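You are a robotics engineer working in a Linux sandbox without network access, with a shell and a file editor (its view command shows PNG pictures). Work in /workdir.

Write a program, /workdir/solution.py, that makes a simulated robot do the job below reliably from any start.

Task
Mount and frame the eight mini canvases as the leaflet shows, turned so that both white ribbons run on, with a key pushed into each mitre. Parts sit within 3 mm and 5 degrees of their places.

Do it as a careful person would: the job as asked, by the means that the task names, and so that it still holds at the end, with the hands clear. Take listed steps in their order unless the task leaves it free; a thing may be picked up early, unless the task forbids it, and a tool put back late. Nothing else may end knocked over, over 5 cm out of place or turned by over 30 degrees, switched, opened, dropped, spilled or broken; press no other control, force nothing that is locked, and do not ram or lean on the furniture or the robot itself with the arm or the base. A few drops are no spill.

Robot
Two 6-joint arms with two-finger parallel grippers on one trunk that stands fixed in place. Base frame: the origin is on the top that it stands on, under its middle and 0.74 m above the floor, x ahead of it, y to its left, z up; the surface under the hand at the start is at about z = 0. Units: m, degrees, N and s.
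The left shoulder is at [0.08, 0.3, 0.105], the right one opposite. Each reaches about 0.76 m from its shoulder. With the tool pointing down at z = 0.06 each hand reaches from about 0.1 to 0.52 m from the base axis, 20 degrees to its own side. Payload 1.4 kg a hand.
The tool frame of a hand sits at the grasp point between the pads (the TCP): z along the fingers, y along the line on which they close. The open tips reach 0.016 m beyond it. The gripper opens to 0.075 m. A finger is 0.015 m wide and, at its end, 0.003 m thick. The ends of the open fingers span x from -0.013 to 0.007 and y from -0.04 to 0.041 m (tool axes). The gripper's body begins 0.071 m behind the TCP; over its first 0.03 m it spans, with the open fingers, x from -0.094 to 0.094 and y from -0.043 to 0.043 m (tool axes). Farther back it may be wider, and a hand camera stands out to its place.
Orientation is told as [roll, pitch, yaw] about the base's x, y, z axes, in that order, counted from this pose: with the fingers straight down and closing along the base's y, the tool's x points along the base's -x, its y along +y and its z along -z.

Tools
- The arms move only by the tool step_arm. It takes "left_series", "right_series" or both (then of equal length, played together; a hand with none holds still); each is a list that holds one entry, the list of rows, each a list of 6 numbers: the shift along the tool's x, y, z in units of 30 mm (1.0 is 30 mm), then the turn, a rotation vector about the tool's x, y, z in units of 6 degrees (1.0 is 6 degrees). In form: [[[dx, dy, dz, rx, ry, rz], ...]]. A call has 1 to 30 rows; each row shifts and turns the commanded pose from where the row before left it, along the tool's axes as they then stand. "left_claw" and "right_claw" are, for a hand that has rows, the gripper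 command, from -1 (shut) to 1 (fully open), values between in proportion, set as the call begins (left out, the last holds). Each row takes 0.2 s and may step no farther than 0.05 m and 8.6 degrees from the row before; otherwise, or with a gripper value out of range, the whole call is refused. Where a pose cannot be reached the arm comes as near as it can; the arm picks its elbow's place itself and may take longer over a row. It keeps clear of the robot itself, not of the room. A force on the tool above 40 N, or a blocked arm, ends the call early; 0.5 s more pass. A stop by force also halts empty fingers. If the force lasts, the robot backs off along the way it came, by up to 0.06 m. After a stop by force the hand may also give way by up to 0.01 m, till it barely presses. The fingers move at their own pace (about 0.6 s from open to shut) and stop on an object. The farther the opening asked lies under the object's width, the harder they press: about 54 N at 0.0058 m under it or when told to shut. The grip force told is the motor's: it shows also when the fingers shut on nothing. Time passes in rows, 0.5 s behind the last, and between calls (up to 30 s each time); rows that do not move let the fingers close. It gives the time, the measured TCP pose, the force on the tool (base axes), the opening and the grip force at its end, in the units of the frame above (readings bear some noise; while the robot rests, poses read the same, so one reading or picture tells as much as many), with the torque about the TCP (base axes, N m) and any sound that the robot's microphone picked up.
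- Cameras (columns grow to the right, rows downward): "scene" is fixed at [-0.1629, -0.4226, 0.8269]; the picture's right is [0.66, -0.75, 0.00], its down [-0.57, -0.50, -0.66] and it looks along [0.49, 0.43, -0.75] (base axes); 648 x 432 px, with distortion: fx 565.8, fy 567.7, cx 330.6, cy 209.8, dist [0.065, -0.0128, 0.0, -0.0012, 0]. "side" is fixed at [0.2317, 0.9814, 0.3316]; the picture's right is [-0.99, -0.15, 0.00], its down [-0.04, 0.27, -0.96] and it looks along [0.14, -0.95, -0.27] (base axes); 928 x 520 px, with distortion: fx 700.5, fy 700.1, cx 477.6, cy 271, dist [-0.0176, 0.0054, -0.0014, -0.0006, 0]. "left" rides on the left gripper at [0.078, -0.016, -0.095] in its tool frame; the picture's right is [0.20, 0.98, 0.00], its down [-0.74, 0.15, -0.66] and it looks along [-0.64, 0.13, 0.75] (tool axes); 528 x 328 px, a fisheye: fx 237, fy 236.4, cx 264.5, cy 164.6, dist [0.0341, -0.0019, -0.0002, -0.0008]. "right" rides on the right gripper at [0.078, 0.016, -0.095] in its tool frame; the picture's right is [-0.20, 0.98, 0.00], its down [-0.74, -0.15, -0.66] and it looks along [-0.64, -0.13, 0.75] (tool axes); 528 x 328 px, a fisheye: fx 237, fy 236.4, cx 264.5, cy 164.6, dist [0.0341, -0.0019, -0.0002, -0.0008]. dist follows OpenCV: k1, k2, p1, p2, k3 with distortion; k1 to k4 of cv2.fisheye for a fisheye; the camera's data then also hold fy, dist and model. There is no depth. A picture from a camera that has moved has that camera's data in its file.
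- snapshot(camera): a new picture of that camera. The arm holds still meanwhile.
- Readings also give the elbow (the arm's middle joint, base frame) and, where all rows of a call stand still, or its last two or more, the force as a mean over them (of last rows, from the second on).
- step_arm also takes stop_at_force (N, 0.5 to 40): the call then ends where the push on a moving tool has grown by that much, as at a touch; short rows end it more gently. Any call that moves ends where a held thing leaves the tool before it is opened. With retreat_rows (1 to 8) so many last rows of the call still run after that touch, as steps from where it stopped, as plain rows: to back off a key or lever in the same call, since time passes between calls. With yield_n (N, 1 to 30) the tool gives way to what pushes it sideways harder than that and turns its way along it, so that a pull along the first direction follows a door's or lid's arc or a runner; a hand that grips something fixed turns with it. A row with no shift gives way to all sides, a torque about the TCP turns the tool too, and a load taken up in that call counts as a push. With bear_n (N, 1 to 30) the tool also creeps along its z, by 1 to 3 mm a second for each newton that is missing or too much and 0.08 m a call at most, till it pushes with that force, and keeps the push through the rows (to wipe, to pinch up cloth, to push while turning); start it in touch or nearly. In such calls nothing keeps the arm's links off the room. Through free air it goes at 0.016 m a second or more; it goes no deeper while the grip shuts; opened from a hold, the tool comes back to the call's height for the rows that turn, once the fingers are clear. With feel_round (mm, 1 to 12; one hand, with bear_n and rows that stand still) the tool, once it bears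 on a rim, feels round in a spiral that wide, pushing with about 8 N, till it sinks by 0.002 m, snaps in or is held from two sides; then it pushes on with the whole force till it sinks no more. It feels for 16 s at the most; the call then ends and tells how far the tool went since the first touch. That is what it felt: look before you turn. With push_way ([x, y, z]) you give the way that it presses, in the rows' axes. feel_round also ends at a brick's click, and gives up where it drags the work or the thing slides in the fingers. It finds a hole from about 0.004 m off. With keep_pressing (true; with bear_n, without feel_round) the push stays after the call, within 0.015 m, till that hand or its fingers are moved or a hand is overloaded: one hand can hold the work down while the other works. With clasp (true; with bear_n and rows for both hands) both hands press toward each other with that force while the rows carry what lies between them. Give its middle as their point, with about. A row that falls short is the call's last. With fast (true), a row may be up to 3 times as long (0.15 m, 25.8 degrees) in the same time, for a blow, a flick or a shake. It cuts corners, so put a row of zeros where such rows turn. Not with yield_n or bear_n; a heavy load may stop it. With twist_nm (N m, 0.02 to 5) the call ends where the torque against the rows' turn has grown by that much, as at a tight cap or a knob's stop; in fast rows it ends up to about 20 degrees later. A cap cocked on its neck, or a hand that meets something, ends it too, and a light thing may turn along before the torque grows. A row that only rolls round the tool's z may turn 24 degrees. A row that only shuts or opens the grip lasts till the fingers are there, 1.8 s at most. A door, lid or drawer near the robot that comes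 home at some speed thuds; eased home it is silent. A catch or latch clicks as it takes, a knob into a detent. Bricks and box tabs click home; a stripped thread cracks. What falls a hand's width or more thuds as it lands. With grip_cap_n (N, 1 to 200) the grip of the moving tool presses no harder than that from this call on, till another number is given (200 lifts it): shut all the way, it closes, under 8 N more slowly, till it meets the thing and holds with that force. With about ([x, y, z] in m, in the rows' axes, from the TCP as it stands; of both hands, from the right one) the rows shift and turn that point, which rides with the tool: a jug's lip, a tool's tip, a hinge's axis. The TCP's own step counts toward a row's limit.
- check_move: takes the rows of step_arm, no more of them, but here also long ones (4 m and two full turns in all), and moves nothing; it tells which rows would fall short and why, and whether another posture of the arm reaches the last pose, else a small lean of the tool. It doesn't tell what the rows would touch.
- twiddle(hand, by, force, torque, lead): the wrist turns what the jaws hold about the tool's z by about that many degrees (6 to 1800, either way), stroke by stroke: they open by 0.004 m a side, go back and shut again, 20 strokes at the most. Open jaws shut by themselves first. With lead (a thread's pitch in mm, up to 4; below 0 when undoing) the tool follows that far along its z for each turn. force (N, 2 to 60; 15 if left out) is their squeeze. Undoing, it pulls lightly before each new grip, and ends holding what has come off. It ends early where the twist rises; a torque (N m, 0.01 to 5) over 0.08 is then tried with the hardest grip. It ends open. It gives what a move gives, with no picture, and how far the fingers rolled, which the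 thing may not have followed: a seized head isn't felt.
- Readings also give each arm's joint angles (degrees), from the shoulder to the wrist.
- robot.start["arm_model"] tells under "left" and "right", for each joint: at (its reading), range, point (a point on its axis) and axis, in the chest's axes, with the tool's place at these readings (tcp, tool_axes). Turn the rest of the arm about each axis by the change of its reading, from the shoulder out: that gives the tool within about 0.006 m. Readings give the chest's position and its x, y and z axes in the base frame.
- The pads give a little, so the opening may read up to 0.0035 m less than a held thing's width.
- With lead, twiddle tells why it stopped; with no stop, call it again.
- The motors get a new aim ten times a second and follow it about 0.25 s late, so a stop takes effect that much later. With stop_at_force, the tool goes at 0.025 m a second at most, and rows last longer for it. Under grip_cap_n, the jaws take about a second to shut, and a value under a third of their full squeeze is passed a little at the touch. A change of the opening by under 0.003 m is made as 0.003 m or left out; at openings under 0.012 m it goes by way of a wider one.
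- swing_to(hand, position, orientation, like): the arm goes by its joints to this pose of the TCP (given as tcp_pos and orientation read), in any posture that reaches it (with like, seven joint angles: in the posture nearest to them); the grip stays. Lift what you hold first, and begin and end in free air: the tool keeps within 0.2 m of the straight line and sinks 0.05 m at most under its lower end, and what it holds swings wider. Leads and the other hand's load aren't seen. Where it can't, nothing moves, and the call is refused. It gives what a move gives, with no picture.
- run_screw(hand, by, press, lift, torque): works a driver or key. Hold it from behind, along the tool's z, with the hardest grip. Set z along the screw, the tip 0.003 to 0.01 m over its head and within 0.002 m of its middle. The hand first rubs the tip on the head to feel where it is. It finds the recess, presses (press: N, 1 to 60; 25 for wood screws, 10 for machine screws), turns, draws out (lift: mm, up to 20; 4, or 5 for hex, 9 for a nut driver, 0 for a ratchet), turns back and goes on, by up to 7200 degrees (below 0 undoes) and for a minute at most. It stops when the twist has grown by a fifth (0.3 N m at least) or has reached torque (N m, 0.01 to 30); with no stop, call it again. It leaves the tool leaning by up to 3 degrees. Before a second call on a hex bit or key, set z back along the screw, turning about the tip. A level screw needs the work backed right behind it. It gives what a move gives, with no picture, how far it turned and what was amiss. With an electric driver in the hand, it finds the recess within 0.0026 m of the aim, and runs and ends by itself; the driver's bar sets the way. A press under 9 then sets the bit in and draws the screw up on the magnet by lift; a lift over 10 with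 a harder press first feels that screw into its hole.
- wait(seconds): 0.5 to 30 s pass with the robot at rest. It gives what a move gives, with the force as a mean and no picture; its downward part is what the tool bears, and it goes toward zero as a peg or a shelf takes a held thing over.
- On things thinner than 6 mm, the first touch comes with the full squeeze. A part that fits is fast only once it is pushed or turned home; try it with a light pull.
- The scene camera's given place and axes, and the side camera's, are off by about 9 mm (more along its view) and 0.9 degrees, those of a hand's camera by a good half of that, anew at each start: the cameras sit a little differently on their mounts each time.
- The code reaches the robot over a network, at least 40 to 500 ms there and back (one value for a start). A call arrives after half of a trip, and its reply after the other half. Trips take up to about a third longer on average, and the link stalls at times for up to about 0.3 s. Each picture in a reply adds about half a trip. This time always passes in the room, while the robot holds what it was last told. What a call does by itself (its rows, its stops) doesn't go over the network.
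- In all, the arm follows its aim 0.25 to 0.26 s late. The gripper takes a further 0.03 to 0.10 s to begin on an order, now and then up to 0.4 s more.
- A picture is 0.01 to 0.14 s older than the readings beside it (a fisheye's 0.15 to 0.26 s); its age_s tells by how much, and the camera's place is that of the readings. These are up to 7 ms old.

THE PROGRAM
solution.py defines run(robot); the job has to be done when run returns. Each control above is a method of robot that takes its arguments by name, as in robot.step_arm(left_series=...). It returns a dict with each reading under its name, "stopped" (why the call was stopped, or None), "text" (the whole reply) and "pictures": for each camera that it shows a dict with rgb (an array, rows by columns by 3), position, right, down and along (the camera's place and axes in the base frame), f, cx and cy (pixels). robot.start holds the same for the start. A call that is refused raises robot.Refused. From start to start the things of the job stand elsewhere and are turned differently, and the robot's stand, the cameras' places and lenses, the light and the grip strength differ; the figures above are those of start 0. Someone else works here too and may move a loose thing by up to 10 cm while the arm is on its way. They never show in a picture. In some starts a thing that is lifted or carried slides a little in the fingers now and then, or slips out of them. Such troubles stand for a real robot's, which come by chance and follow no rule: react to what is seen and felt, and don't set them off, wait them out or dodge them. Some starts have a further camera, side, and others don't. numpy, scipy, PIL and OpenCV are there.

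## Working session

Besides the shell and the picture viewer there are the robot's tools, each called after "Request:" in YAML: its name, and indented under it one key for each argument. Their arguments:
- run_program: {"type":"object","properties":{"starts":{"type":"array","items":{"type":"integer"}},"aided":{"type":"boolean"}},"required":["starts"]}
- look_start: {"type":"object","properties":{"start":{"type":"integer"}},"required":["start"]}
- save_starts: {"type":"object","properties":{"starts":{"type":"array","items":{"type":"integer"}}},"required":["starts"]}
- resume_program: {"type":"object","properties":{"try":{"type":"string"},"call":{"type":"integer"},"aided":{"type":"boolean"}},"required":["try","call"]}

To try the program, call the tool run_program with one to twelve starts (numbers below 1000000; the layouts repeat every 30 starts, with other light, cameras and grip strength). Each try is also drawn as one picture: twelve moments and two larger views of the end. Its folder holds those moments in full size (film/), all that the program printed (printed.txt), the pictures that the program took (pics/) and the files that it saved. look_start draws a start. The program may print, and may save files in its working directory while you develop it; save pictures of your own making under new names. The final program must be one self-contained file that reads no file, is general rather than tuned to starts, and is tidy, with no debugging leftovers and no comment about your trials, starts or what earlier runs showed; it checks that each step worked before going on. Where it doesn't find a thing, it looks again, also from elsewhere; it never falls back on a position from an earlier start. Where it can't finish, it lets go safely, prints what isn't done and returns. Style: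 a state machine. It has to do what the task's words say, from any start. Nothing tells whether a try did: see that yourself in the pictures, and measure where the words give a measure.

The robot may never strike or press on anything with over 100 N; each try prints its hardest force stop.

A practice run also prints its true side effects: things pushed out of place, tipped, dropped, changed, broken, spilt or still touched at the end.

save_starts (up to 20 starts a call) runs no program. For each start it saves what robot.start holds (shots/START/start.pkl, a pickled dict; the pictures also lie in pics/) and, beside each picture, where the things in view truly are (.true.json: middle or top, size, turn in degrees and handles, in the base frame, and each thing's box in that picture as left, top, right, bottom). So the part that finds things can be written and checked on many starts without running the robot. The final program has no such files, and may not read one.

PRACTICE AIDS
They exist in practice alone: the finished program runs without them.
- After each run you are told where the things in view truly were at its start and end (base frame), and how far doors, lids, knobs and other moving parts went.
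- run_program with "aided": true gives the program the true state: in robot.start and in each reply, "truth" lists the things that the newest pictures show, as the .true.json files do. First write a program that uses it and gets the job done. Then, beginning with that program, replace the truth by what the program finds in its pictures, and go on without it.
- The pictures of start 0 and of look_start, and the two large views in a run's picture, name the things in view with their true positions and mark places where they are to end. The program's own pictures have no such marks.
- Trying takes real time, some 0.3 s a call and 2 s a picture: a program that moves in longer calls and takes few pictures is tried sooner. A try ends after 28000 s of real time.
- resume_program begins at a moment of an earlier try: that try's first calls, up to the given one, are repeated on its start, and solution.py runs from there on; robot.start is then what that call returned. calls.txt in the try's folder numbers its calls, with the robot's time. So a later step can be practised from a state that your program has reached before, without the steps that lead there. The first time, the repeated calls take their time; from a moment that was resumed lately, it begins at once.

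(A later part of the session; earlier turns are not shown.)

Request:
run_program:
  starts: [304,305,306,307,308,309,310,311,312,313,314,315]

```text
start 304: the program ran to its end; ended at 913 s after 544 calls; force stops 0; side effects: none; picture: runs/044_start304/film.png
truly, at the start (base frame, m): long frame bar middle [0.46, -0.007, 0.01], turned -90.0 degrees; long frame bar middle [0.506, 0.115, 0.01], turned 89.0 degrees; short frame bar middle [0.249, 0.29, 0.01], turned -5.0 degrees; short frame bar middle [0.33, -0.154, 0.01], turned -164.0 degrees; bow-tie key middle [0.255, 0.359, 0.009], turned -131.0 degrees; bow-tie key middle [0.048, -0.084, 0.009], turned 132.0 degrees; bow-tie key middle [0.381, 0.291, 0.009], turned -74.0 degrees; bow-tie key middle [0.574, -0.263, 0.009], turned -152.0 degrees; purple mini canvas middle [0.299, -0.255, 0.008], turned 169.0 degrees; blue mini canvas middle [0.56, 0.415, 0.008], turned 148.0 degrees; teal mini canvas middle [0.47, -0.224, 0.008], turned 78.0 degrees; green mini canvas middle [0.109, 0.078, 0.008], turned 35.0 degrees; pink mini canvas middle [0.445, 0.342, 0.008], turned 120.0 degrees; red mini canvas middle [0.272, -0.339, 0.008], turned -73.0 degrees; orange mini canvas middle [0.131, 0.425, 0.008], turned -86.0 degrees; yellow mini canvas middle [0.142, -0.078, 0.008], turned 107.0 degrees
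truly, at the end (base frame, m): long frame bar middle [0.237, 0.076, 0.024], turned 90.0 degrees; long frame bar middle [0.402, 0.075, 0.024], turned -90.0 degrees; short frame bar middle [0.32, 0.222, 0.024], turned 0.0 degrees; short frame bar middle [0.32, -0.072, 0.024], turned 180.0 degrees; bow-tie key middle [0.24, 0.22, 0.033], turned -135.0 degrees; bow-tie key middle [0.24, -0.069, 0.033], turned 135.0 degrees; bow-tie key middle [0.399, 0.219, 0.033], turned -45.0 degrees; bow-tie key middle [0.399, -0.07, 0.033], turned -135.0 degrees; purple mini canvas middle [0.352, 0.173, 0.03], turned -90.0 degrees; blue mini canvas middle [0.352, 0.108, 0.03], turned -90.0 degrees; teal mini canvas middle [0.352, 0.042, 0.03], turned -90.0 degrees; green mini canvas middle [0.352, -0.023, 0.03], turned -90.0 degrees; pink mini canvas middle [0.287, 0.173, 0.03], turned -90.0 degrees; red mini canvas middle [0.287, 0.108, 0.03], turned -90.0 degrees; orange mini canvas middle [0.287, 0.043, 0.03], turned -90.0 degrees; yellow mini canvas middle [0.288, -0.023, 0.03], turned -90.0 degrees
All canvases, bars and keys are in place.

start 305: the program ran to its end; ended at 775 s after 556 calls; force stops 0; side effects: none; picture: runs/044_start305/film.png
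truly, at the start (base frame, m): long frame bar middle [0.464, -0.331, 0.01], turned -91.0 degrees; long frame bar middle [0.51, -0.291, 0.01], turned 90.0 degrees; short frame bar middle [0.167, -0.054, 0.01], turned -11.0 degrees; short frame bar middle [0.322, -0.588, 0.01], turned 174.0 degrees; bow-tie key middle [0.125, -0.137, 0.009], turned -71.0 degrees; bow-tie key middle [0.078, -0.54, 0.009], turned -111.0 degrees; bow-tie key middle [0.294, -0.124, 0.009], turned 77.0 degrees; bow-tie key middle [0.125, -0.348, 0.009], turned 119.0 degrees; purple mini canvas middle [0.469, -0.603, 0.008], turned 64.0 degrees; blue mini canvas middle [0.423, -0.019, 0.008], turned -88.0 degrees; teal mini canvas middle [0.407, -0.705, 0.008], turned 176.0 degrees; green mini canvas middle [0.132, -0.203, 0.008], turned 51.0 degrees; pink mini canvas middle [0.395, -0.1, 0.008], turned -99.0 degrees; red mini canvas middle [0.245, -0.689, 0.008], turned -68.0 degrees; orange mini canvas middle [0.5, -0.064, 0.008], turned 48.0 degrees; yellow mini canvas middle [0.038, -0.46, 0.008], turned 145.0 degrees
truly, at the end (base frame, m): long frame bar middle [0.237, -0.325, 0.024], turned 90.0 degrees; long frame bar middle [0.402, -0.325, 0.024], turned -90.0 degrees; short frame bar middle [0.319, -0.178, 0.024], turned 0.0 degrees; short frame bar middle [0.319, -0.472, 0.024], turned 180.0 degrees; bow-tie key middle [0.398, -0.181, 0.033], turned -45.0 degrees; bow-tie key middle [0.239, -0.469, 0.033], turned -45.0 degrees; bow-tie key middle [0.24, -0.18, 0.033], turned 45.0 degrees; bow-tie key middle [0.398, -0.469, 0.033], turned 46.0 degrees; purple mini canvas middle [0.352, -0.227, 0.03], turned -90.0 degrees; blue mini canvas middle [0.352, -0.292, 0.03],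 turned -90.0 degrees; teal mini canvas middle [0.351, -0.357, 0.03], turned -90.0 degrees; green mini canvas middle [0.351, -0.422, 0.03], turned -90.0 degrees; pink mini canvas middle [0.287, -0.228, 0.03], turned -90.0 degrees; red mini canvas middle [0.286, -0.293, 0.03], turned -90.0 degrees; orange mini canvas middle [0.287, -0.357, 0.03], turned -90.0 degrees; yellow mini canvas middle [0.287, -0.423, 0.03], turned -90.0 degrees
All canvases, bars and keys are in place.

start 306: the program ran to its end; ended at 827 s after 508 calls; force stops 0; side effects: none; picture: runs/044_start306/film.png
truly, at the start (base frame, m): long frame bar middle [0.465, -0.025, 0.01], turned -90.0 degrees; long frame bar middle [0.517, -0.031, 0.01], turned 88.0 degrees; short frame bar middle [0.322, 0.186, 0.01], turned 1.0 degrees; short frame bar middle [0.594, -0.381, 0.01], turned -23.0 degrees; bow-tie key middle [0.473, 0.26, 0.009], turned 122.0 degrees; bow-tie key middle [0.444, -0.274, 0.009], turned -2.0 degrees; bow-tie key middle [0.509, 0.307, 0.009], turned -79.0 degrees; bow-tie key middle [0.429, -0.355, 0.009], turned 61.0 degrees; purple mini canvas middle [0.099, 0.013, 0.008], turned -35.0 degrees; blue mini canvas middle [0.491, 0.19, 0.008], turned -31.0 degrees; teal mini canvas middle [0.357, -0.354, 0.008], turned 97.0 degrees; green mini canvas middle [0.285, 0.263, 0.008], turned -72.0 degrees; pink mini canvas middle [0.492, 0.385, 0.008], turned 101.0 degrees; red mini canvas middle [0.214, -0.408, 0.008], turned 161.0 degrees; orange mini canvas middle [0.146, 0.18, 0.008], turned 119.0 degrees; yellow mini canvas middle [0.158, -0.196, 0.008], turned 113.0 degrees
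truly, at the end (base frame, m): long frame bar middle [0.402, -0.025, 0.024], turned -90.0 degrees; long frame bar middle [0.237, -0.025, 0.024], turned 90.0 degrees; short frame bar middle [0.32, 0.122, 0.024], turned 0.0 degrees; short frame bar middle [0.32, -0.173, 0.024], turned 180.0 degrees; bow-tie key middle [0.24, 0.12, 0.033], turned 45.0 degrees; bow-tie key middle [0.24, -0.17, 0.033], turned 135.0 degrees; bow-tie key middle [0.399, 0.119, 0.033], turned -45.0 degrees; bow-tie key middle [0.399, -0.17, 0.033], turned 45.0 degrees; purple mini canvas middle [0.352, 0.073, 0.03], turned -90.0 degrees; blue mini canvas middle [0.352, 0.008, 0.03], turned -90.0 degrees; teal mini canvas middle [0.352, -0.058, 0.03], turned -90.0 degrees; green mini canvas middle [0.352, -0.123, 0.03], turned -90.0 degrees; pink mini canvas middle [0.288, 0.073, 0.03], turned -90.0 degrees; red mini canvas middle [0.287, 0.007, 0.03], turned -90.0 degrees; orange mini canvas middle [0.288, -0.058, 0.03], turned -90.0 degrees; yellow mini canvas middle [0.288, -0.123, 0.03], turned -90.0 degrees
All canvases, bars and keys are in place.

start 307: the program ran to its end; ended at 956 s after 568 calls; force stops 0; side effects: none; picture: runs/044_start307/film.png
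truly, at the start (base frame, m): long frame bar middle [0.474, -0.306, 0.01], turned -90.0 degrees; long frame bar middle [0.517, -0.325, 0.01], turned 90.0 degrees; short frame bar middle [0.159, -0.365, 0.01], turned 86.0 degrees; short frame bar middle [0.338, -0.546, 0.01], turned 3.0 degrees; bow-tie key middle [0.508, -0.084, 0.009], turned 164.0 degrees; bow-tie key middle [0.095, -0.438, 0.009], turned -78.0 degrees; bow-tie key middle [0.422, -0.109, 0.009], turned 24.0 degrees; bow-tie key middle [0.611, -0.619, 0.009], turned -56.0 degrees; purple mini canvas middle [0.483, -0.74, 0.008], turned -1.0 degrees; blue mini canvas middle [0.391, -0.031, 0.008], turned 34.0 degrees; teal mini canvas middle [0.495, -0.573, 0.008], turned 24.0 degrees; green mini canvas middle [0.125, -0.154, 0.008], turned 25.0 degrees; pink mini canvas middle [0.574, -0.05, 0.008], turned -117.0 degrees; red mini canvas middle [0.447, -0.657, 0.008], turned 28.0 degrees; orange mini canvas middle [0.258, -0.067, 0.008], turned 113.0 degrees; yellow mini canvas middle [0.177, -0.627, 0.008], turned -110.0 degrees
truly, at the end (base frame, m): long frame bar middle [0.237, -0.325, 0.024], turned 90.0 degrees; long frame bar middle [0.402, -0.325, 0.024], turned -90.0 degrees; short frame bar middle [0.32, -0.473, 0.024], turned -180.0 degrees; short frame bar middle [0.32, -0.178, 0.024], turned 0.0 degrees; bow-tie key middle [0.4, -0.47, 0.033], turned 44.0 degrees; bow-tie key middle [0.399, -0.18, 0.033], turned 135.0 degrees; bow-tie key middle [0.241, -0.47, 0.033], turned -45.0 degrees; bow-tie key middle [0.24, -0.181, 0.033], turned 45.0 degrees; purple mini canvas middle [0.352, -0.227, 0.03], turned -90.0 degrees; blue mini canvas middle [0.352, -0.292, 0.03], turned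 -90.0 degrees; teal mini canvas middle [0.352, -0.358, 0.03], turned -90.0 degrees; green mini canvas middle [0.352, -0.422, 0.03], turned -90.0 degrees; pink mini canvas middle [0.287, -0.227, 0.03], turned -90.0 degrees; red mini canvas middle [0.287, -0.292, 0.03], turned -90.0 degrees; orange mini canvas middle [0.287, -0.358, 0.03], turned -90.0 degrees; yellow mini canvas middle [0.288, -0.422, 0.03], turned -90.0 degrees
The step 'bring' was cut short: Interrupted('stopped in row 5 (right hand): the held thing left the tool; the commanded pose is now the measured one')
All canvases, bars and keys are in place.

start 308: the program ran to its end; ended at 749 s after 492 calls; force stops 0; side effects: none; picture: runs/044_start308/film.png
truly, at the start (base frame, m): long frame bar middle [0.466, -0.117, 0.01], turned -93.0 degrees; long frame bar middle [0.517, -0.125, 0.01], turned 90.0 degrees; short frame bar middle [0.199, 0.091, 0.01], turned -4.0 degrees; short frame bar middle [0.247, -0.332, 0.01], turned -178.0 degrees; bow-tie key middle [0.394, 0.086, 0.009], turned 123.0 degrees; bow-tie key middle [0.298, -0.505, 0.009], turned -86.0 degrees; bow-tie key middle [0.46, 0.224, 0.009], turned 66.0 degrees; bow-tie key middle [0.445, -0.482, 0.009], turned 152.0 degrees; purple mini canvas middle [0.347, -0.436, 0.008], turned -22.0 degrees; blue mini canvas middle [0.481, 0.142, 0.008], turned -88.0 degrees; teal mini canvas middle [0.487, -0.406, 0.008], turned -42.0 degrees; green mini canvas middle [0.207, 0.166, 0.008], turned 54.0 degrees; pink mini canvas middle [0.603, 0.168, 0.008], turned -7.0 degrees; red mini canvas middle [0.393, -0.353, 0.008], turned -160.0 degrees; orange mini canvas middle [0.307, 0.171, 0.008], turned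 -23.0 degrees; yellow mini canvas middle [0.133, -0.439, 0.008], turned -95.0 degrees
truly, at the end (base frame, m): long frame bar middle [0.402, -0.125, 0.024], turned -90.0 degrees; long frame bar middle [0.237, -0.125, 0.024], turned 90.0 degrees; short frame bar middle [0.32, 0.023, 0.024], turned 0.0 degrees; short frame bar middle [0.32, -0.273, 0.024], turned -180.0 degrees; bow-tie key middle [0.241, 0.019, 0.033], turned -135.0 degrees; bow-tie key middle [0.24, -0.269, 0.033], turned -45.0 degrees; bow-tie key middle [0.399, 0.02, 0.033], turned 132.0 degrees; bow-tie key middle [0.399, -0.269, 0.033], turned -135.0 degrees; purple mini canvas middle [0.352, -0.028, 0.03], turned -90.0 degrees; blue mini canvas middle [0.353, -0.092, 0.03], turned -90.0 degrees; teal mini canvas middle [0.353, -0.158, 0.03], turned -90.0 degrees; green mini canvas middle [0.353, -0.222, 0.03], turned -90.0 degrees; pink mini canvas middle [0.287, -0.028, 0.03], turned -90.0 degrees; red mini canvas middle [0.287, -0.093, 0.03], turned -90.0 degrees; orange mini canvas middle [0.287, -0.158, 0.03], turned -90.0 degrees; yellow mini canvas middle [0.287, -0.222, 0.03], turned -90.0 degrees
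All canvases, bars and keys are in place.

start 309: the program ran to its end; ended at 1054 s after 574 calls; force stops 0; side effects: none; picture: runs/044_start309/film.png
truly, at the start (base frame, m): long frame bar middle [0.471, -0.08, 0.01], turned -91.0 degrees; long frame bar middle [0.519, -0.012, 0.01], turned 90.0 degrees; short frame bar middle [0.307, 0.184, 0.01], turned 0.0 degrees; short frame bar middle [0.252, -0.332, 0.01], turned 68.0 degrees; bow-tie key middle [0.444, 0.164, 0.009], turned 112.0 degrees; bow-tie key middle [0.375, -0.302, 0.009], turned 128.0 degrees; bow-tie key middle [0.563, 0.343, 0.009], turned -94.0 degrees; bow-tie key middle [0.427, -0.328, 0.009], turned -88.0 degrees; purple mini canvas middle [0.112, -0.159, 0.008], turned 172.0 degrees; blue mini canvas middle [0.346, 0.251, 0.008], turned -71.0 degrees; teal mini canvas middle [0.605, -0.366, 0.008], turned -154.0 degrees; green mini canvas middle [0.134, 0.092, 0.008], turned 111.0 degrees; pink mini canvas middle [0.489, 0.237, 0.008], turned -2.0 degrees; red mini canvas middle [0.344, -0.393, 0.008], turned 171.0 degrees; orange mini canvas middle [0.219, 0.273, 0.008], turned -131.0 degrees; yellow mini canvas middle [0.145, -0.053, 0.008], turned 43.0 degrees
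truly, at the end (base frame, m): long frame bar middle [0.402, -0.025, 0.024], turned -90.0 degrees; long frame bar middle [0.237, -0.025, 0.024], turned 90.0 degrees; short frame bar middle [0.32, 0.123, 0.024], turned 0.0 degrees; short frame bar middle [0.32, -0.173, 0.024], turned -180.0 degrees; bow-tie key middle [0.24, 0.12, 0.033], turned 45.0 degrees; bow-tie key middle [0.24, -0.17, 0.033], turned 135.0 degrees; bow-tie key middle [0.399, 0.12, 0.033], turned -45.0 degrees; bow-tie key middle [0.399, -0.169, 0.033], turned -135.0 degrees; purple mini canvas middle [0.353, 0.072, 0.03], turned -90.0 degrees; blue mini canvas middle [0.352, 0.007, 0.03], turned -90.0 degrees; teal mini canvas middle [0.352, -0.057, 0.03], turned -90.0 degrees; green mini canvas middle [0.352, -0.122, 0.03], turned -90.0 degrees; pink mini canvas middle [0.287, 0.072, 0.03], turned -90.0 degrees; red mini canvas middle [0.287, 0.008, 0.03], turned -90.0 degrees; orange mini canvas middle [0.287, -0.058, 0.03], turned -90.0 degrees; yellow mini canvas middle [0.287, -0.123, 0.03], turned -90.0 degrees
The step 'bring' was cut short: Interrupted('stopped in row 10 (right hand): the held thing left the tool; the commanded pose is now the measured one')
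The step 'lift' was cut short: Interrupted('stopped in row 5 (right hand): the held thing left the tool; the commanded pose is now the measured one')
All canvases, bars and keys are in place.

start 310: the program ran to its end; ended at 827 s after 504 calls; force stops 0; side effects: none; picture: runs/044_start310/film.png
truly, at the start (base frame, m): long frame bar middle [0.471, -0.022, 0.01], turned -92.0 degrees; long frame bar middle [0.517, -0.025, 0.01], turned 90.0 degrees; short frame bar middle [0.338, 0.203, 0.01], turned 1.0 degrees; short frame bar middle [0.417, -0.342, 0.01], turned 86.0 degrees; bow-tie key middle [0.515, 0.291, 0.009], turned 151.0 degrees; bow-tie key middle [0.531, -0.346, 0.009], turned 163.0 degrees; bow-tie key middle [0.153, 0.146, 0.009], turned 114.0 degrees; bow-tie key middle [0.304, -0.374, 0.009], turned 77.0 degrees; purple mini canvas middle [0.29, -0.254, 0.008], turned -100.0 degrees; blue mini canvas middle [0.452, 0.268, 0.008], turned 175.0 degrees; teal mini canvas middle [0.486, -0.241, 0.008], turned -9.0 degrees; green mini canvas middle [0.067, 0.144, 0.008], turned -119.0 degrees; pink mini canvas middle [0.496, 0.192, 0.008], turned 73.0 degrees; red mini canvas middle [0.246, -0.419, 0.008], turned 107.0 degrees; orange mini canvas middle [0.187, 0.219, 0.008], turned 150.0 degrees; yellow mini canvas middle [0.109, -0.027, 0.008], turned -132.0 degrees
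truly, at the end (base frame, m): long frame bar middle [0.402, -0.025, 0.024], turned -90.0 degrees; long frame bar middle [0.237, -0.025, 0.024], turned 90.0 degrees; short frame bar middle [0.32, 0.123, 0.024], turned 0.0 degrees; short frame bar middle [0.319, -0.173, 0.024], turned 180.0 degrees; bow-tie key middle [0.399, 0.12, 0.033], turned 135.0 degrees; bow-tie key middle [0.399, -0.17, 0.033], turned 45.0 degrees; bow-tie key middle [0.24, 0.12, 0.033], turned 45.0 degrees; bow-tie key middle [0.24, -0.169, 0.033], turned 135.0 degrees; purple mini canvas middle [0.352, 0.072, 0.03], turned -90.0 degrees; blue mini canvas middle [0.352, 0.007, 0.03], turned -90.0 degrees; teal mini canvas middle [0.352, -0.057, 0.03], turned -90.0 degrees; green mini canvas middle [0.352, -0.123, 0.03], turned -90.0 degrees; pink mini canvas middle [0.287, 0.073, 0.03], turned -90.0 degrees; red mini canvas middle [0.287, 0.007, 0.03], turned -90.0 degrees; orange mini canvas middle [0.287, -0.058, 0.03], turned -90.0 degrees; yellow mini canvas middle [0.287, -0.123, 0.03], turned -90.0 degrees
All canvases, bars and keys are in place.

start 311: the program ran to its end; ended at 825 s after 513 calls; force stops 0; side effects: none; picture: runs/044_start311/film.png
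truly, at the start (base frame, m): long frame bar middle [0.476, -0.292, 0.01], turned -90.0 degrees; long frame bar middle [0.517, -0.325, 0.01], turned 90.0 degrees; short frame bar middle [0.316, -0.108, 0.01], turned -6.0 degrees; short frame bar middle [0.339, -0.614, 0.01], turned 0.0 degrees; bow-tie key middle [0.154, -0.306, 0.009], turned 33.0 degrees; bow-tie key middle [0.464, -0.601, 0.009], turned 176.0 degrees; bow-tie key middle [0.581, -0.058, 0.009], turned 157.0 degrees; bow-tie key middle [0.466, -0.503, 0.009], turned -169.0 degrees; purple mini canvas middle [0.164, -0.712, 0.008], turned -143.0 degrees; blue mini canvas middle [0.193, -0.022, 0.008], turned 13.0 degrees; teal mini canvas middle [0.537, -0.636, 0.008], turned -13.0 degrees; green mini canvas middle [0.133, -0.164, 0.008], turned -24.0 degrees; pink mini canvas middle [0.497, -0.021, 0.008], turned -64.0 degrees; red mini canvas middle [0.281, -0.686, 0.008], turned -166.0 degrees; orange mini canvas middle [0.277, -0.023, 0.008], turned -102.0 degrees; yellow mini canvas middle [0.066, -0.504, 0.008], turned -171.0 degrees
truly, at the end (base frame, m): long frame bar middle [0.402, -0.325, 0.024], turned -90.0 degrees; long frame bar middle [0.237, -0.325, 0.024], turned 90.0 degrees; short frame bar middle [0.32, -0.177, 0.024], turned 0.0 degrees; short frame bar middle [0.32, -0.473, 0.024], turned -180.0 degrees; bow-tie key middle [0.24, -0.47, 0.033], turned 135.0 degrees; bow-tie key middle [0.24, -0.181, 0.033], turned 44.0 degrees; bow-tie key middle [0.399, -0.469, 0.033], turned -135.0 degrees; bow-tie key middle [0.399, -0.181, 0.033], turned -46.0 degrees; purple mini canvas middle [0.352, -0.228, 0.03], turned -90.0 degrees; blue mini canvas middle [0.352, -0.292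, 0.03], turned -90.0 degrees; teal mini canvas middle [0.353, -0.357, 0.03], turned -90.0 degrees; green mini canvas middle [0.352, -0.422, 0.03], turned -90.0 degrees; pink mini canvas middle [0.287, -0.228, 0.03], turned -90.0 degrees; red mini canvas middle [0.288, -0.292, 0.03], turned -90.0 degrees; orange mini canvas middle [0.287, -0.358, 0.03], turned -90.0 degrees; yellow mini canvas middle [0.287, -0.423, 0.03], turned -90.0 degrees
All canvases, bars and keys are in place.

start 312: the program ran to its end; ended at 857 s after 523 calls; force stops 0; side effects: none; picture: runs/044_start312/film.png
truly, at the start (base frame, m): long frame bar middle [0.466, -0.074, 0.01], turned -87.0 degrees; long frame bar middle [0.517, 0.025, 0.01], turned 90.0 degrees; short frame bar middle [0.331, 0.228, 0.01], turned 0.0 degrees; short frame bar middle [0.332, -0.19, 0.01], turned -179.0 degrees; bow-tie key middle [0.367, 0.341, 0.009], turned -12.0 degrees; bow-tie key middle [0.302, -0.288, 0.009], turned 117.0 degrees; bow-tie key middle [0.432, 0.297, 0.009], turned -46.0 degrees; bow-tie key middle [0.403, -0.238, 0.009], turned 169.0 degrees; purple mini canvas middle [0.435, -0.307, 0.008], turned 157.0 degrees; blue mini canvas middle [0.239, 0.291, 0.008], turned -13.0 degrees; teal mini canvas middle [0.569, -0.304, 0.008], turned 17.0 degrees; green mini canvas middle [0.132, 0.192, 0.008], turned -136.0 degrees; pink mini canvas middle [0.511, 0.304, 0.008], turned -170.0 degrees; red mini canvas middle [0.137, -0.097, 0.008], turned -116.0 degrees; orange mini canvas middle [0.485, 0.403, 0.008], turned 110.0 degrees; yellow mini canvas middle [0.165, -0.178, 0.008], turned 100.0 degrees
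truly, at the end (base frame, m): long frame bar middle [0.237, 0.025, 0.024], turned 90.0 degrees; long frame bar middle [0.402, 0.025, 0.024], turned -90.0 degrees; short frame bar middle [0.32, 0.172, 0.024], turned 0.0 degrees; short frame bar middle [0.32, -0.123, 0.024], turned 180.0 degrees; bow-tie key middle [0.24, 0.17, 0.033], turned 45.0 degrees; bow-tie key middle [0.24, -0.119, 0.033], turned 135.0 degrees; bow-tie key middle [0.399, 0.169, 0.033], turned -46.0 degrees; bow-tie key middle [0.399, -0.12, 0.033], turned 45.0 degrees; purple mini canvas middle [0.353, 0.123, 0.03], turned -90.0 degrees; blue mini canvas middle [0.352, 0.058, 0.03], turned -90.0 degrees; teal mini canvas middle [0.352, -0.008, 0.03], turned -90.0 degrees; green mini canvas middle [0.352, -0.072, 0.03], turned -90.0 degrees; pink mini canvas middle [0.287, 0.122, 0.03], turned -90.0 degrees; red mini canvas middle [0.287, 0.057, 0.03], turned -90.0 degrees; orange mini canvas middle [0.287, -0.007, 0.03], turned -90.0 degrees; yellow mini canvas middle [0.287, -0.073, 0.03], turned -90.0 degrees
All canvases, bars and keys are in place.

start 313: the program ran to its end; ended at 1089 s after 560 calls; force stops 0; side effects: none; picture: runs/044_start313/film.png
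truly, at the start (base frame, m): long frame bar middle [0.46, -0.104, 0.01], turned -87.0 degrees; long frame bar middle [0.516, -0.137, 0.01], turned 89.0 degrees; short frame bar middle [0.31, 0.081, 0.01], turned 0.0 degrees; short frame bar middle [0.425, -0.352, 0.01], turned 177.0 degrees; bow-tie key middle [0.38, 0.181, 0.009], turned 136.0 degrees; bow-tie key middle [0.317, -0.505, 0.009], turned 27.0 degrees; bow-tie key middle [0.644, 0.139, 0.009], turned -34.0 degrees; bow-tie key middle [0.334, -0.458, 0.009], turned -105.0 degrees; purple mini canvas middle [0.185, -0.338, 0.008], turned -81.0 degrees; blue mini canvas middle [0.495, 0.296, 0.008], turned 37.0 degrees; teal mini canvas middle [0.475, -0.471, 0.008], turned -128.0 degrees; green mini canvas middle [0.126, -0.017, 0.008], turned -93.0 degrees; pink mini canvas middle [0.513, 0.197, 0.008], turned 137.0 degrees; red mini canvas middle [0.188, -0.475, 0.008], turned 95.0 degrees; orange mini canvas middle [0.134, 0.172, 0.008], turned -81.0 degrees; yellow mini canvas middle [0.266, -0.423, 0.008], turned 138.0 degrees
truly, at the end (base frame, m): long frame bar middle [0.402, -0.125, 0.024], turned -90.0 degrees; long frame bar middle [0.237, -0.125, 0.024], turned 90.0 degrees; short frame bar middle [0.32, 0.022, 0.024], turned 1.0 degrees; short frame bar middle [0.319, -0.273, 0.024], turned -180.0 degrees; bow-tie key middle [0.4, 0.02, 0.033], turned -45.0 degrees; bow-tie key middle [0.24, 0.019, 0.033], turned 46.0 degrees; bow-tie key middle [0.399, -0.27, 0.033], turned -135.0 degrees; bow-tie key middle [0.24, -0.27, 0.033], turned -45.0 degrees; purple mini canvas middle [0.352, -0.028, 0.03], turned -90.0 degrees; blue mini canvas middle [0.352, -0.092, 0.03], turned -90.0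 degrees; teal mini canvas middle [0.352, -0.158, 0.03], turned -90.0 degrees; green mini canvas middle [0.352, -0.223, 0.03], turned -90.0 degrees; pink mini canvas middle [0.287, -0.027, 0.03], turned -90.0 degrees; red mini canvas middle [0.287, -0.093, 0.03], turned -90.0 degrees; orange mini canvas middle [0.287, -0.158, 0.03], turned -90.0 degrees; yellow mini canvas middle [0.287, -0.223, 0.03], turned -90.0 degrees
All canvases, bars and keys are in place.

start 314: the program ran to its end; ended at 789 s after 498 calls; force stops 0; side effects: none; picture: runs/044_start314/film.png
truly, at the start (base frame, m): long frame bar middle [0.472, -0.038, 0.01], turned -90.0 degrees; long frame bar middle [0.518, -0.025, 0.01], turned 89.0 degrees; short frame bar middle [0.125, 0.108, 0.01], turned 87.0 degrees; short frame bar middle [0.233, -0.244, 0.01], turned -177.0 degrees; bow-tie key middle [0.461, 0.311, 0.009], turned 128.0 degrees; bow-tie key middle [0.087, -0.072, 0.009], turned 36.0 degrees; bow-tie key middle [0.346, 0.269, 0.009], turned 104.0 degrees; bow-tie key middle [0.545, -0.29, 0.009], turned -36.0 degrees; purple mini canvas middle [0.38, -0.305, 0.008], turned 46.0 degrees; blue mini canvas middle [0.42, 0.231, 0.008], turned 144.0 degrees; teal mini canvas middle [0.522, -0.442, 0.008], turned -10.0 degrees; green mini canvas middle [0.212, 0.262, 0.008], turned -88.0 degrees; pink mini canvas middle [0.501, 0.376, 0.008], turned -9.0 degrees; red mini canvas middle [0.48, -0.309, 0.008], turned 59.0 degrees; orange mini canvas middle [0.151, -0.048, 0.008], turned -61.0 degrees; yellow mini canvas middle [0.201, -0.356, 0.008], turned -140.0 degrees
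truly, at the end (base frame, m): long frame bar middle [0.403, -0.025, 0.024], turned -90.0 degrees; long frame bar middle [0.237, -0.025, 0.024], turned 90.0 degrees; short frame bar middle [0.32, 0.123, 0.024], turned 0.0 degrees; short frame bar middle [0.32, -0.172, 0.024], turned 180.0 degrees; bow-tie key middle [0.399, 0.12, 0.033], turned -45.0 degrees; bow-tie key middle [0.4, -0.169, 0.033], turned -135.0 degrees; bow-tie key middle [0.24, 0.12, 0.033], turned 46.0 degrees; bow-tie key middle [0.24, -0.169, 0.033], turned -45.0 degrees; purple mini canvas middle [0.353, 0.072, 0.03], turned -90.0 degrees; blue mini canvas middle [0.352, 0.008, 0.03], turned -90.0 degrees; teal mini canvas middle [0.352, -0.057, 0.03], turned -90.0 degrees; green mini canvas middle [0.353, -0.122, 0.03], turned -90.0 degrees; pink mini canvas middle [0.288, 0.073, 0.03], turned -90.0 degrees; red mini canvas middle [0.288, 0.007, 0.03], turned -90.0 degrees; orange mini canvas middle [0.288, -0.058, 0.03], turned -90.0 degrees; yellow mini canvas middle [0.287, -0.122, 0.03], turned -89.0 degrees
All canvases, bars and keys are in place.

start 315: the program ran to its end; ended at 908 s after 589 calls; force stops 0; side effects: none; picture: runs/044_start315/film.png
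truly, at the start (base frame, m): long frame bar middle [0.458, -0.018, 0.01], turned -89.0 degrees; long frame bar middle [0.509, 0.014, 0.01], turned 88.0 degrees; short frame bar middle [0.376, 0.234, 0.01], turned -8.0 degrees; short frame bar middle [0.308, -0.244, 0.01], turned 11.0 degrees; bow-tie key middle [0.69, 0.265, 0.009], turned 158.0 degrees; bow-tie key middle [0.324, -0.424, 0.009], turned -111.0 degrees; bow-tie key middle [0.249, 0.218, 0.009], turned -176.0 degrees; bow-tie key middle [0.407, -0.447, 0.009], turned -120.0 degrees; purple mini canvas middle [0.228, -0.393, 0.008], turned 82.0 degrees; blue mini canvas middle [0.583, 0.266, 0.008], turned -54.0 degrees; teal mini canvas middle [0.495, -0.334, 0.008], turned 114.0 degrees; green mini canvas middle [0.144, 0.119, 0.008], turned -63.0 degrees; pink mini canvas middle [0.495, 0.341, 0.008], turned 135.0 degrees; red mini canvas middle [0.388, -0.339, 0.008], turned 63.0 degrees; orange mini canvas middle [0.171, 0.35, 0.008], turned -78.0 degrees; yellow mini canvas middle [0.155, -0.205, 0.008], turned 71.0 degrees
truly, at the end (base frame, m): long frame bar middle [0.402, -0.025, 0.024], turned -90.0 degrees; long frame bar middle [0.237, -0.025, 0.024], turned 90.0 degrees; short frame bar middle [0.32, 0.123, 0.024], turned 0.0 degrees; short frame bar middle [0.32, -0.173, 0.024], turned -180.0 degrees; bow-tie key middle [0.399, 0.12, 0.033], turned -45.0 degrees; bow-tie key middle [0.24, -0.17, 0.033], turned -45.0 degrees; bow-tie key middle [0.24, 0.12, 0.033], turned -135.0 degrees; bow-tie key middle [0.399, -0.17, 0.033], turned 44.0 degrees; purple mini canvas middle [0.352, 0.072, 0.03], turned -90.0 degrees; blue mini canvas middle [0.353, 0.007, 0.03], turned -90.0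 degrees; teal mini canvas middle [0.352, -0.058, 0.03], turned -90.0 degrees; green mini canvas middle [0.352, -0.123, 0.03], turned -90.0 degrees; pink mini canvas middle [0.287, 0.073, 0.03], turned -90.0 degrees; red mini canvas middle [0.288, 0.007, 0.03], turned -90.0 degrees; orange mini canvas middle [0.287, -0.058, 0.03], turned -90.0 degrees; yellow mini canvas middle [0.287, -0.123, 0.03], turned -90.0 degrees
All canvases, bars and keys are in place.
```

```bash
cd /workdir; cmp solution.py /tmp/final_044.py && echo same; ls runs/044_start309 runs/044_start309/film; cat /tmp/last.py
```

```text
same
runs/044_start309:
calls.txt
film
film.png
pics
printed.txt
solution.py

runs/044_start309/film:
00_0s.png
01_49s.png
02_92s.png
03_132s.png
04_189s.png
05_267s.png
06_337s.png
07_473s.png
08_654s.png
09_810s.png
10_945s.png
11_1054s.png
import sys,glob,os,cv2,numpy as np
tags=sys.argv[2:]; n=int(sys.argv[1]); ims=[]
for t in tags:
    fs=sorted(glob.glob(f'runs/{t}/pics/*.png'),key=lambda f:int(os.path.basename(f).split('_')[0]))[-n:]
    for f in fs:
        im=cv2.imread(f); im=cv2.resize(im,(528,328))
        cv2.putText(im,t[-3:]+' '+os.path.basename(f)[:-4],(5,320),0,0.5,(0,255,255),1); ims.append(im)
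c=3 if len(ims)>4 else 2
while len(ims)%c: ims.append(np.zeros_like(ims[0]))
M=np.vstack([np.hstack(ims[i:i+c]) for i in range(0,len(ims),c)])
if c==2: M=cv2.resize(M,None,fx=1.5,fy=1.5,interpolation=cv2.INTER_CUBIC)
cv2.imwrite('v/a.png',M)
```

View /workdir/runs/044_start309/film.png

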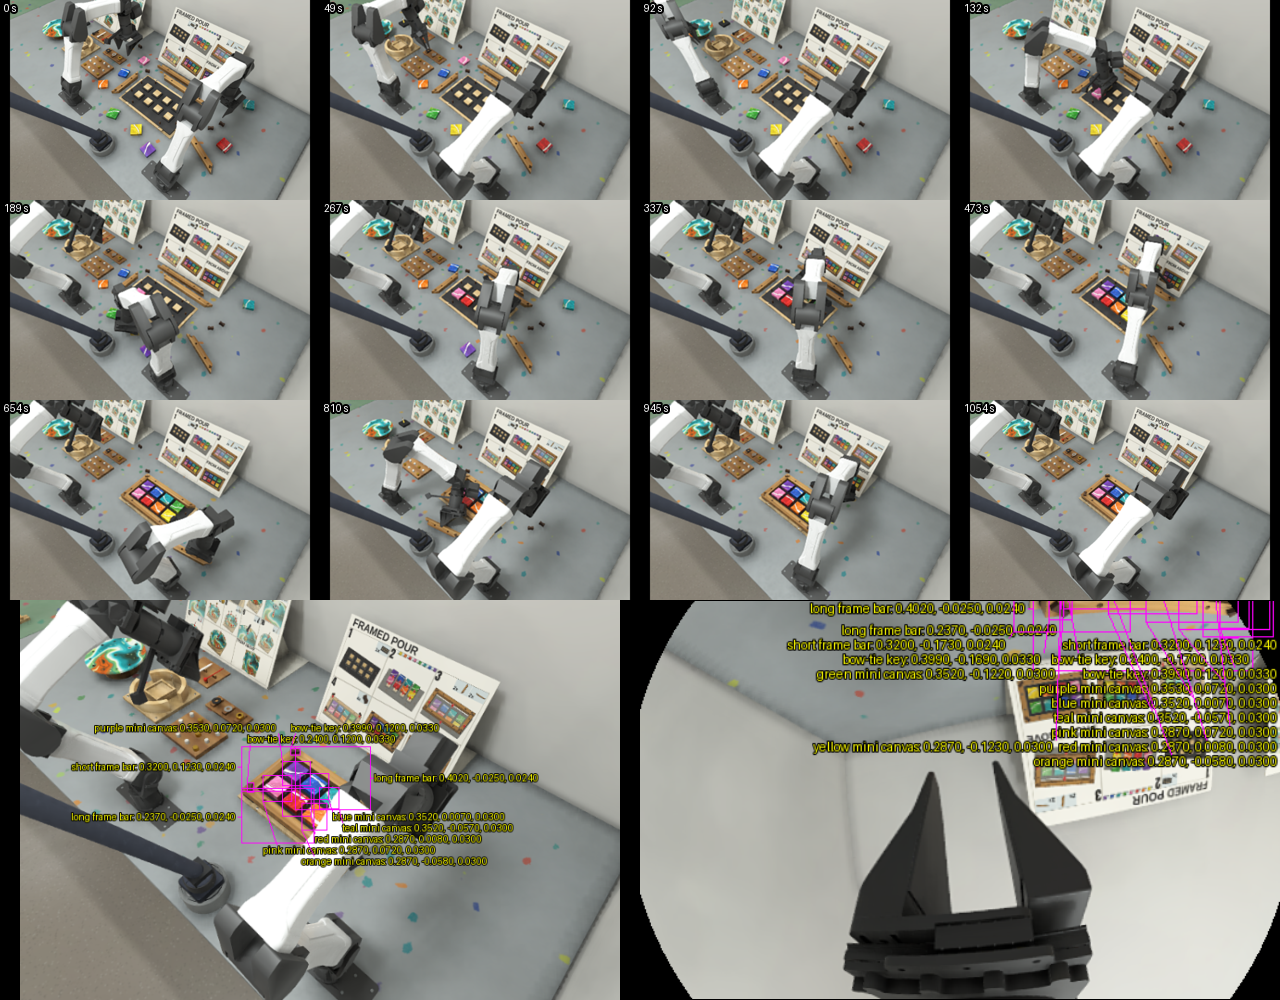

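```bash
cd /workdir; python /tmp/last.py 1 $(for i in $(seq 304 315); do echo 044_start$i; done)
```

```text
(no output)
```

View /workdir/v/a.png

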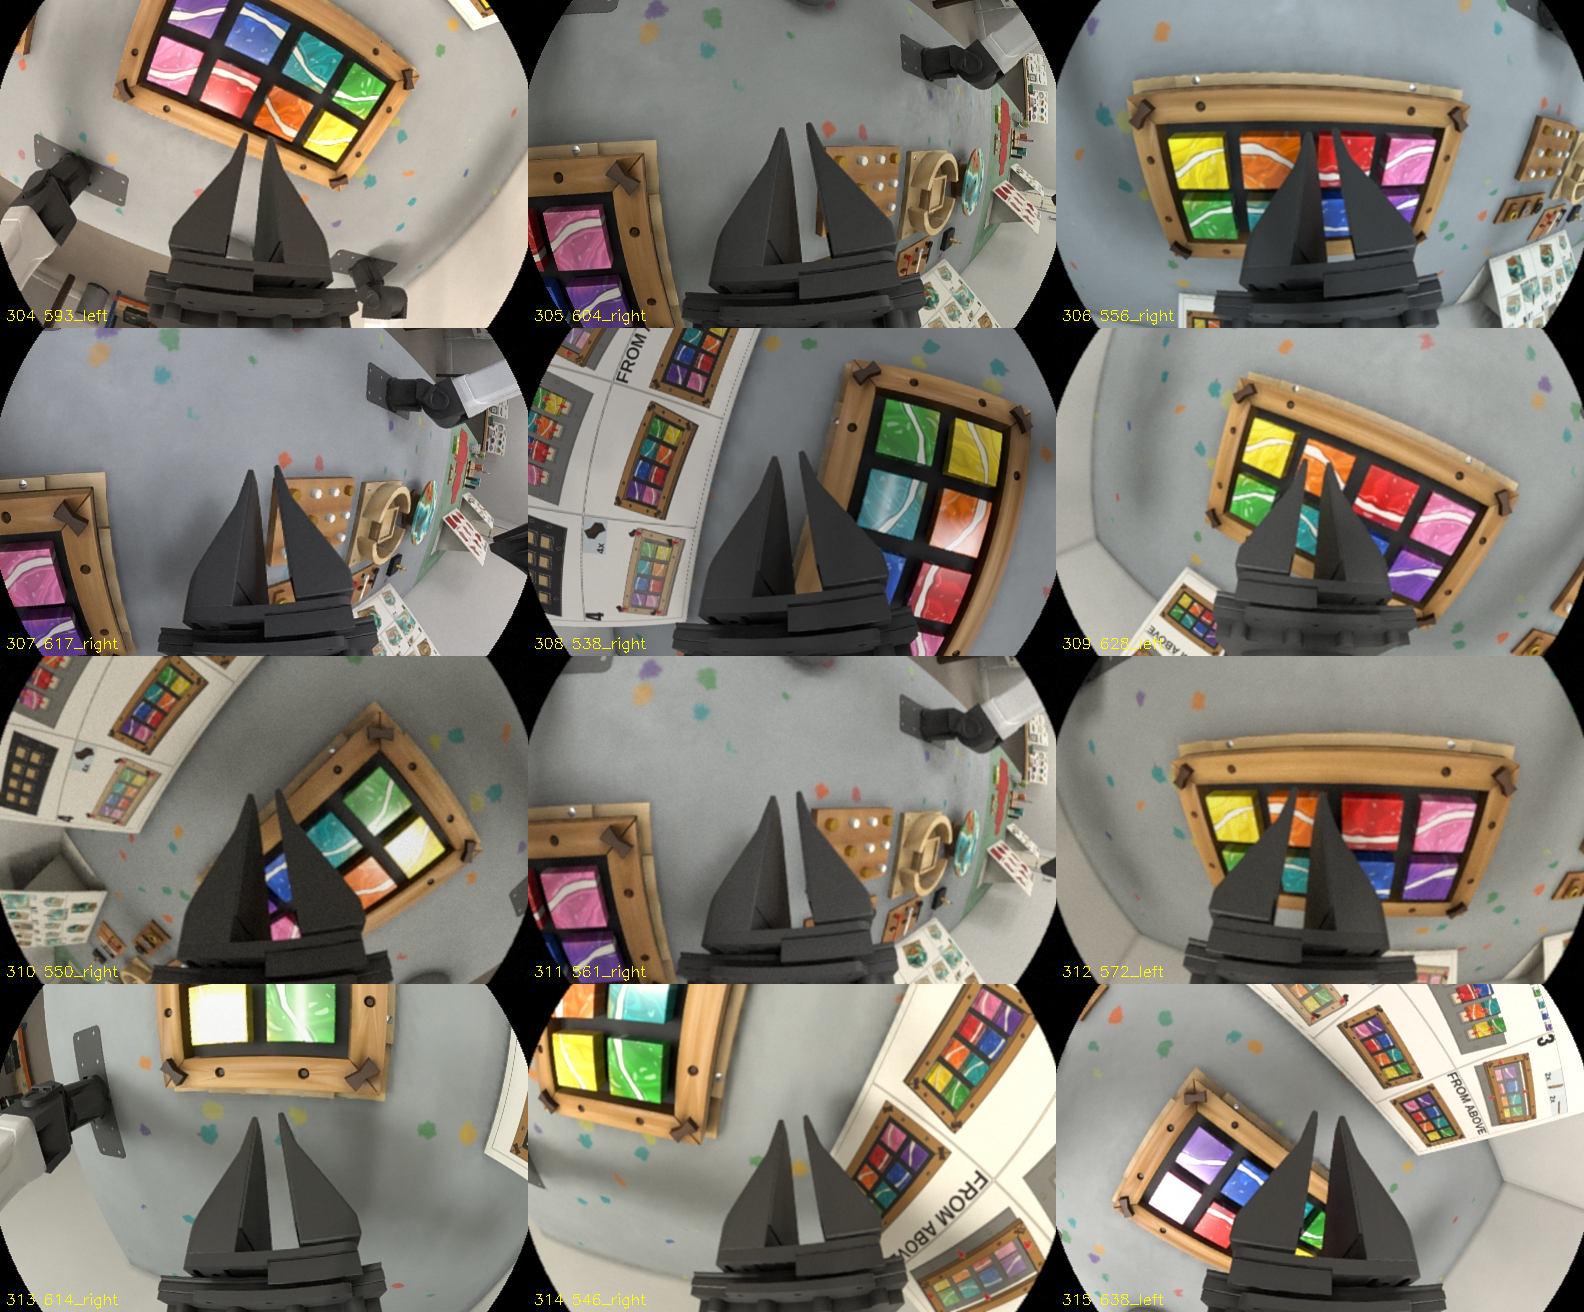

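```bash
cd /workdir; sed -n 1,40p solution.py; echo ...; grep -nE "open\(|pickle|truth|print\(|TODO|debug|start ?[0-9]|trial|earlier|imwrite|np\.save|np\.load|time\.sleep" solution.py; wc solution.py
```

```text
"""Mounts eight mini canvases on their board, frames them with four bars and pushes a key into each mitre.

The joints are soft and their readings are off, so everything is measured with the hand cameras: solid models are
fitted to the edges in each picture, and one Kalman filter follows the parts, the board and the arms' calibration.
The job itself is the state machine `Job`, at the end of this file.
"""

import collections
import contextlib
import functools
import itertools

import cv2
import numpy as np
from scipy.linalg import block_diag
from scipy.spatial import ConvexHull
from scipy.spatial.transform import Rotation

MM = 1e-3
DEG = np.pi / 180


# --------------------------------------------------------------------------------------
# Rigid motions (4 x 4 matrices)
# --------------------------------------------------------------------------------------

def pose(position=(0, 0, 0), rotation=None):
    T = np.eye(4)
    T[:3, 3] = position
    if rotation is not None:
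        T[:3, :3] = rotation
    return T


def turn(axis, angle):
    """A turn about the x (0), y (1) or z (2) axis; an array of angles gives an array of turns."""
    T = np.zeros(np.shape(angle) + (4, 4))
    i, j = (axis + 1) % 3, (axis + 2) % 3
    T[..., axis, axis] = T[..., 3, 3] = 1
    T[..., i, i] = T[..., j, j] = np.cos(angle)
...
464:        """How well the picture shows each edge at (trials, edges, 2) pixels, from about 0 to 1."""
537:            trials = best[chance.integers(len(best), size=n)] + scale * chance.normal(size=(n, len(root)))
538:            trials[:len(best)] = best
539:            scores = sum(outline.scores(placed[i][0] + np.tensordot(trials, rates[i], 1), blur).sum(1)
541:            best, scale = trials[np.argsort(-scores)[:5]], 0.42 * scale
2046:        """The pose whose silhouette best covers a patch, found by random trials that narrow down."""
2064:            trials = chance.normal(size=(n // 2, 6)) * steps * scale
2065:            trials[:, 5] += np.pi * (chance.random(n // 2) < 0.2)
2067:            poses = np.vstack([best, parents @ from_vectors(trials[:, :3], trials[:, 3:])])
2236:                print(f"The step '{state.__name__}' was cut short: {trouble!r}")
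2733:        print("Not done: " + ", ".join(left) if left else "All canvases, bars and keys are in place.")
  2737  16958 138246 solution.py
```

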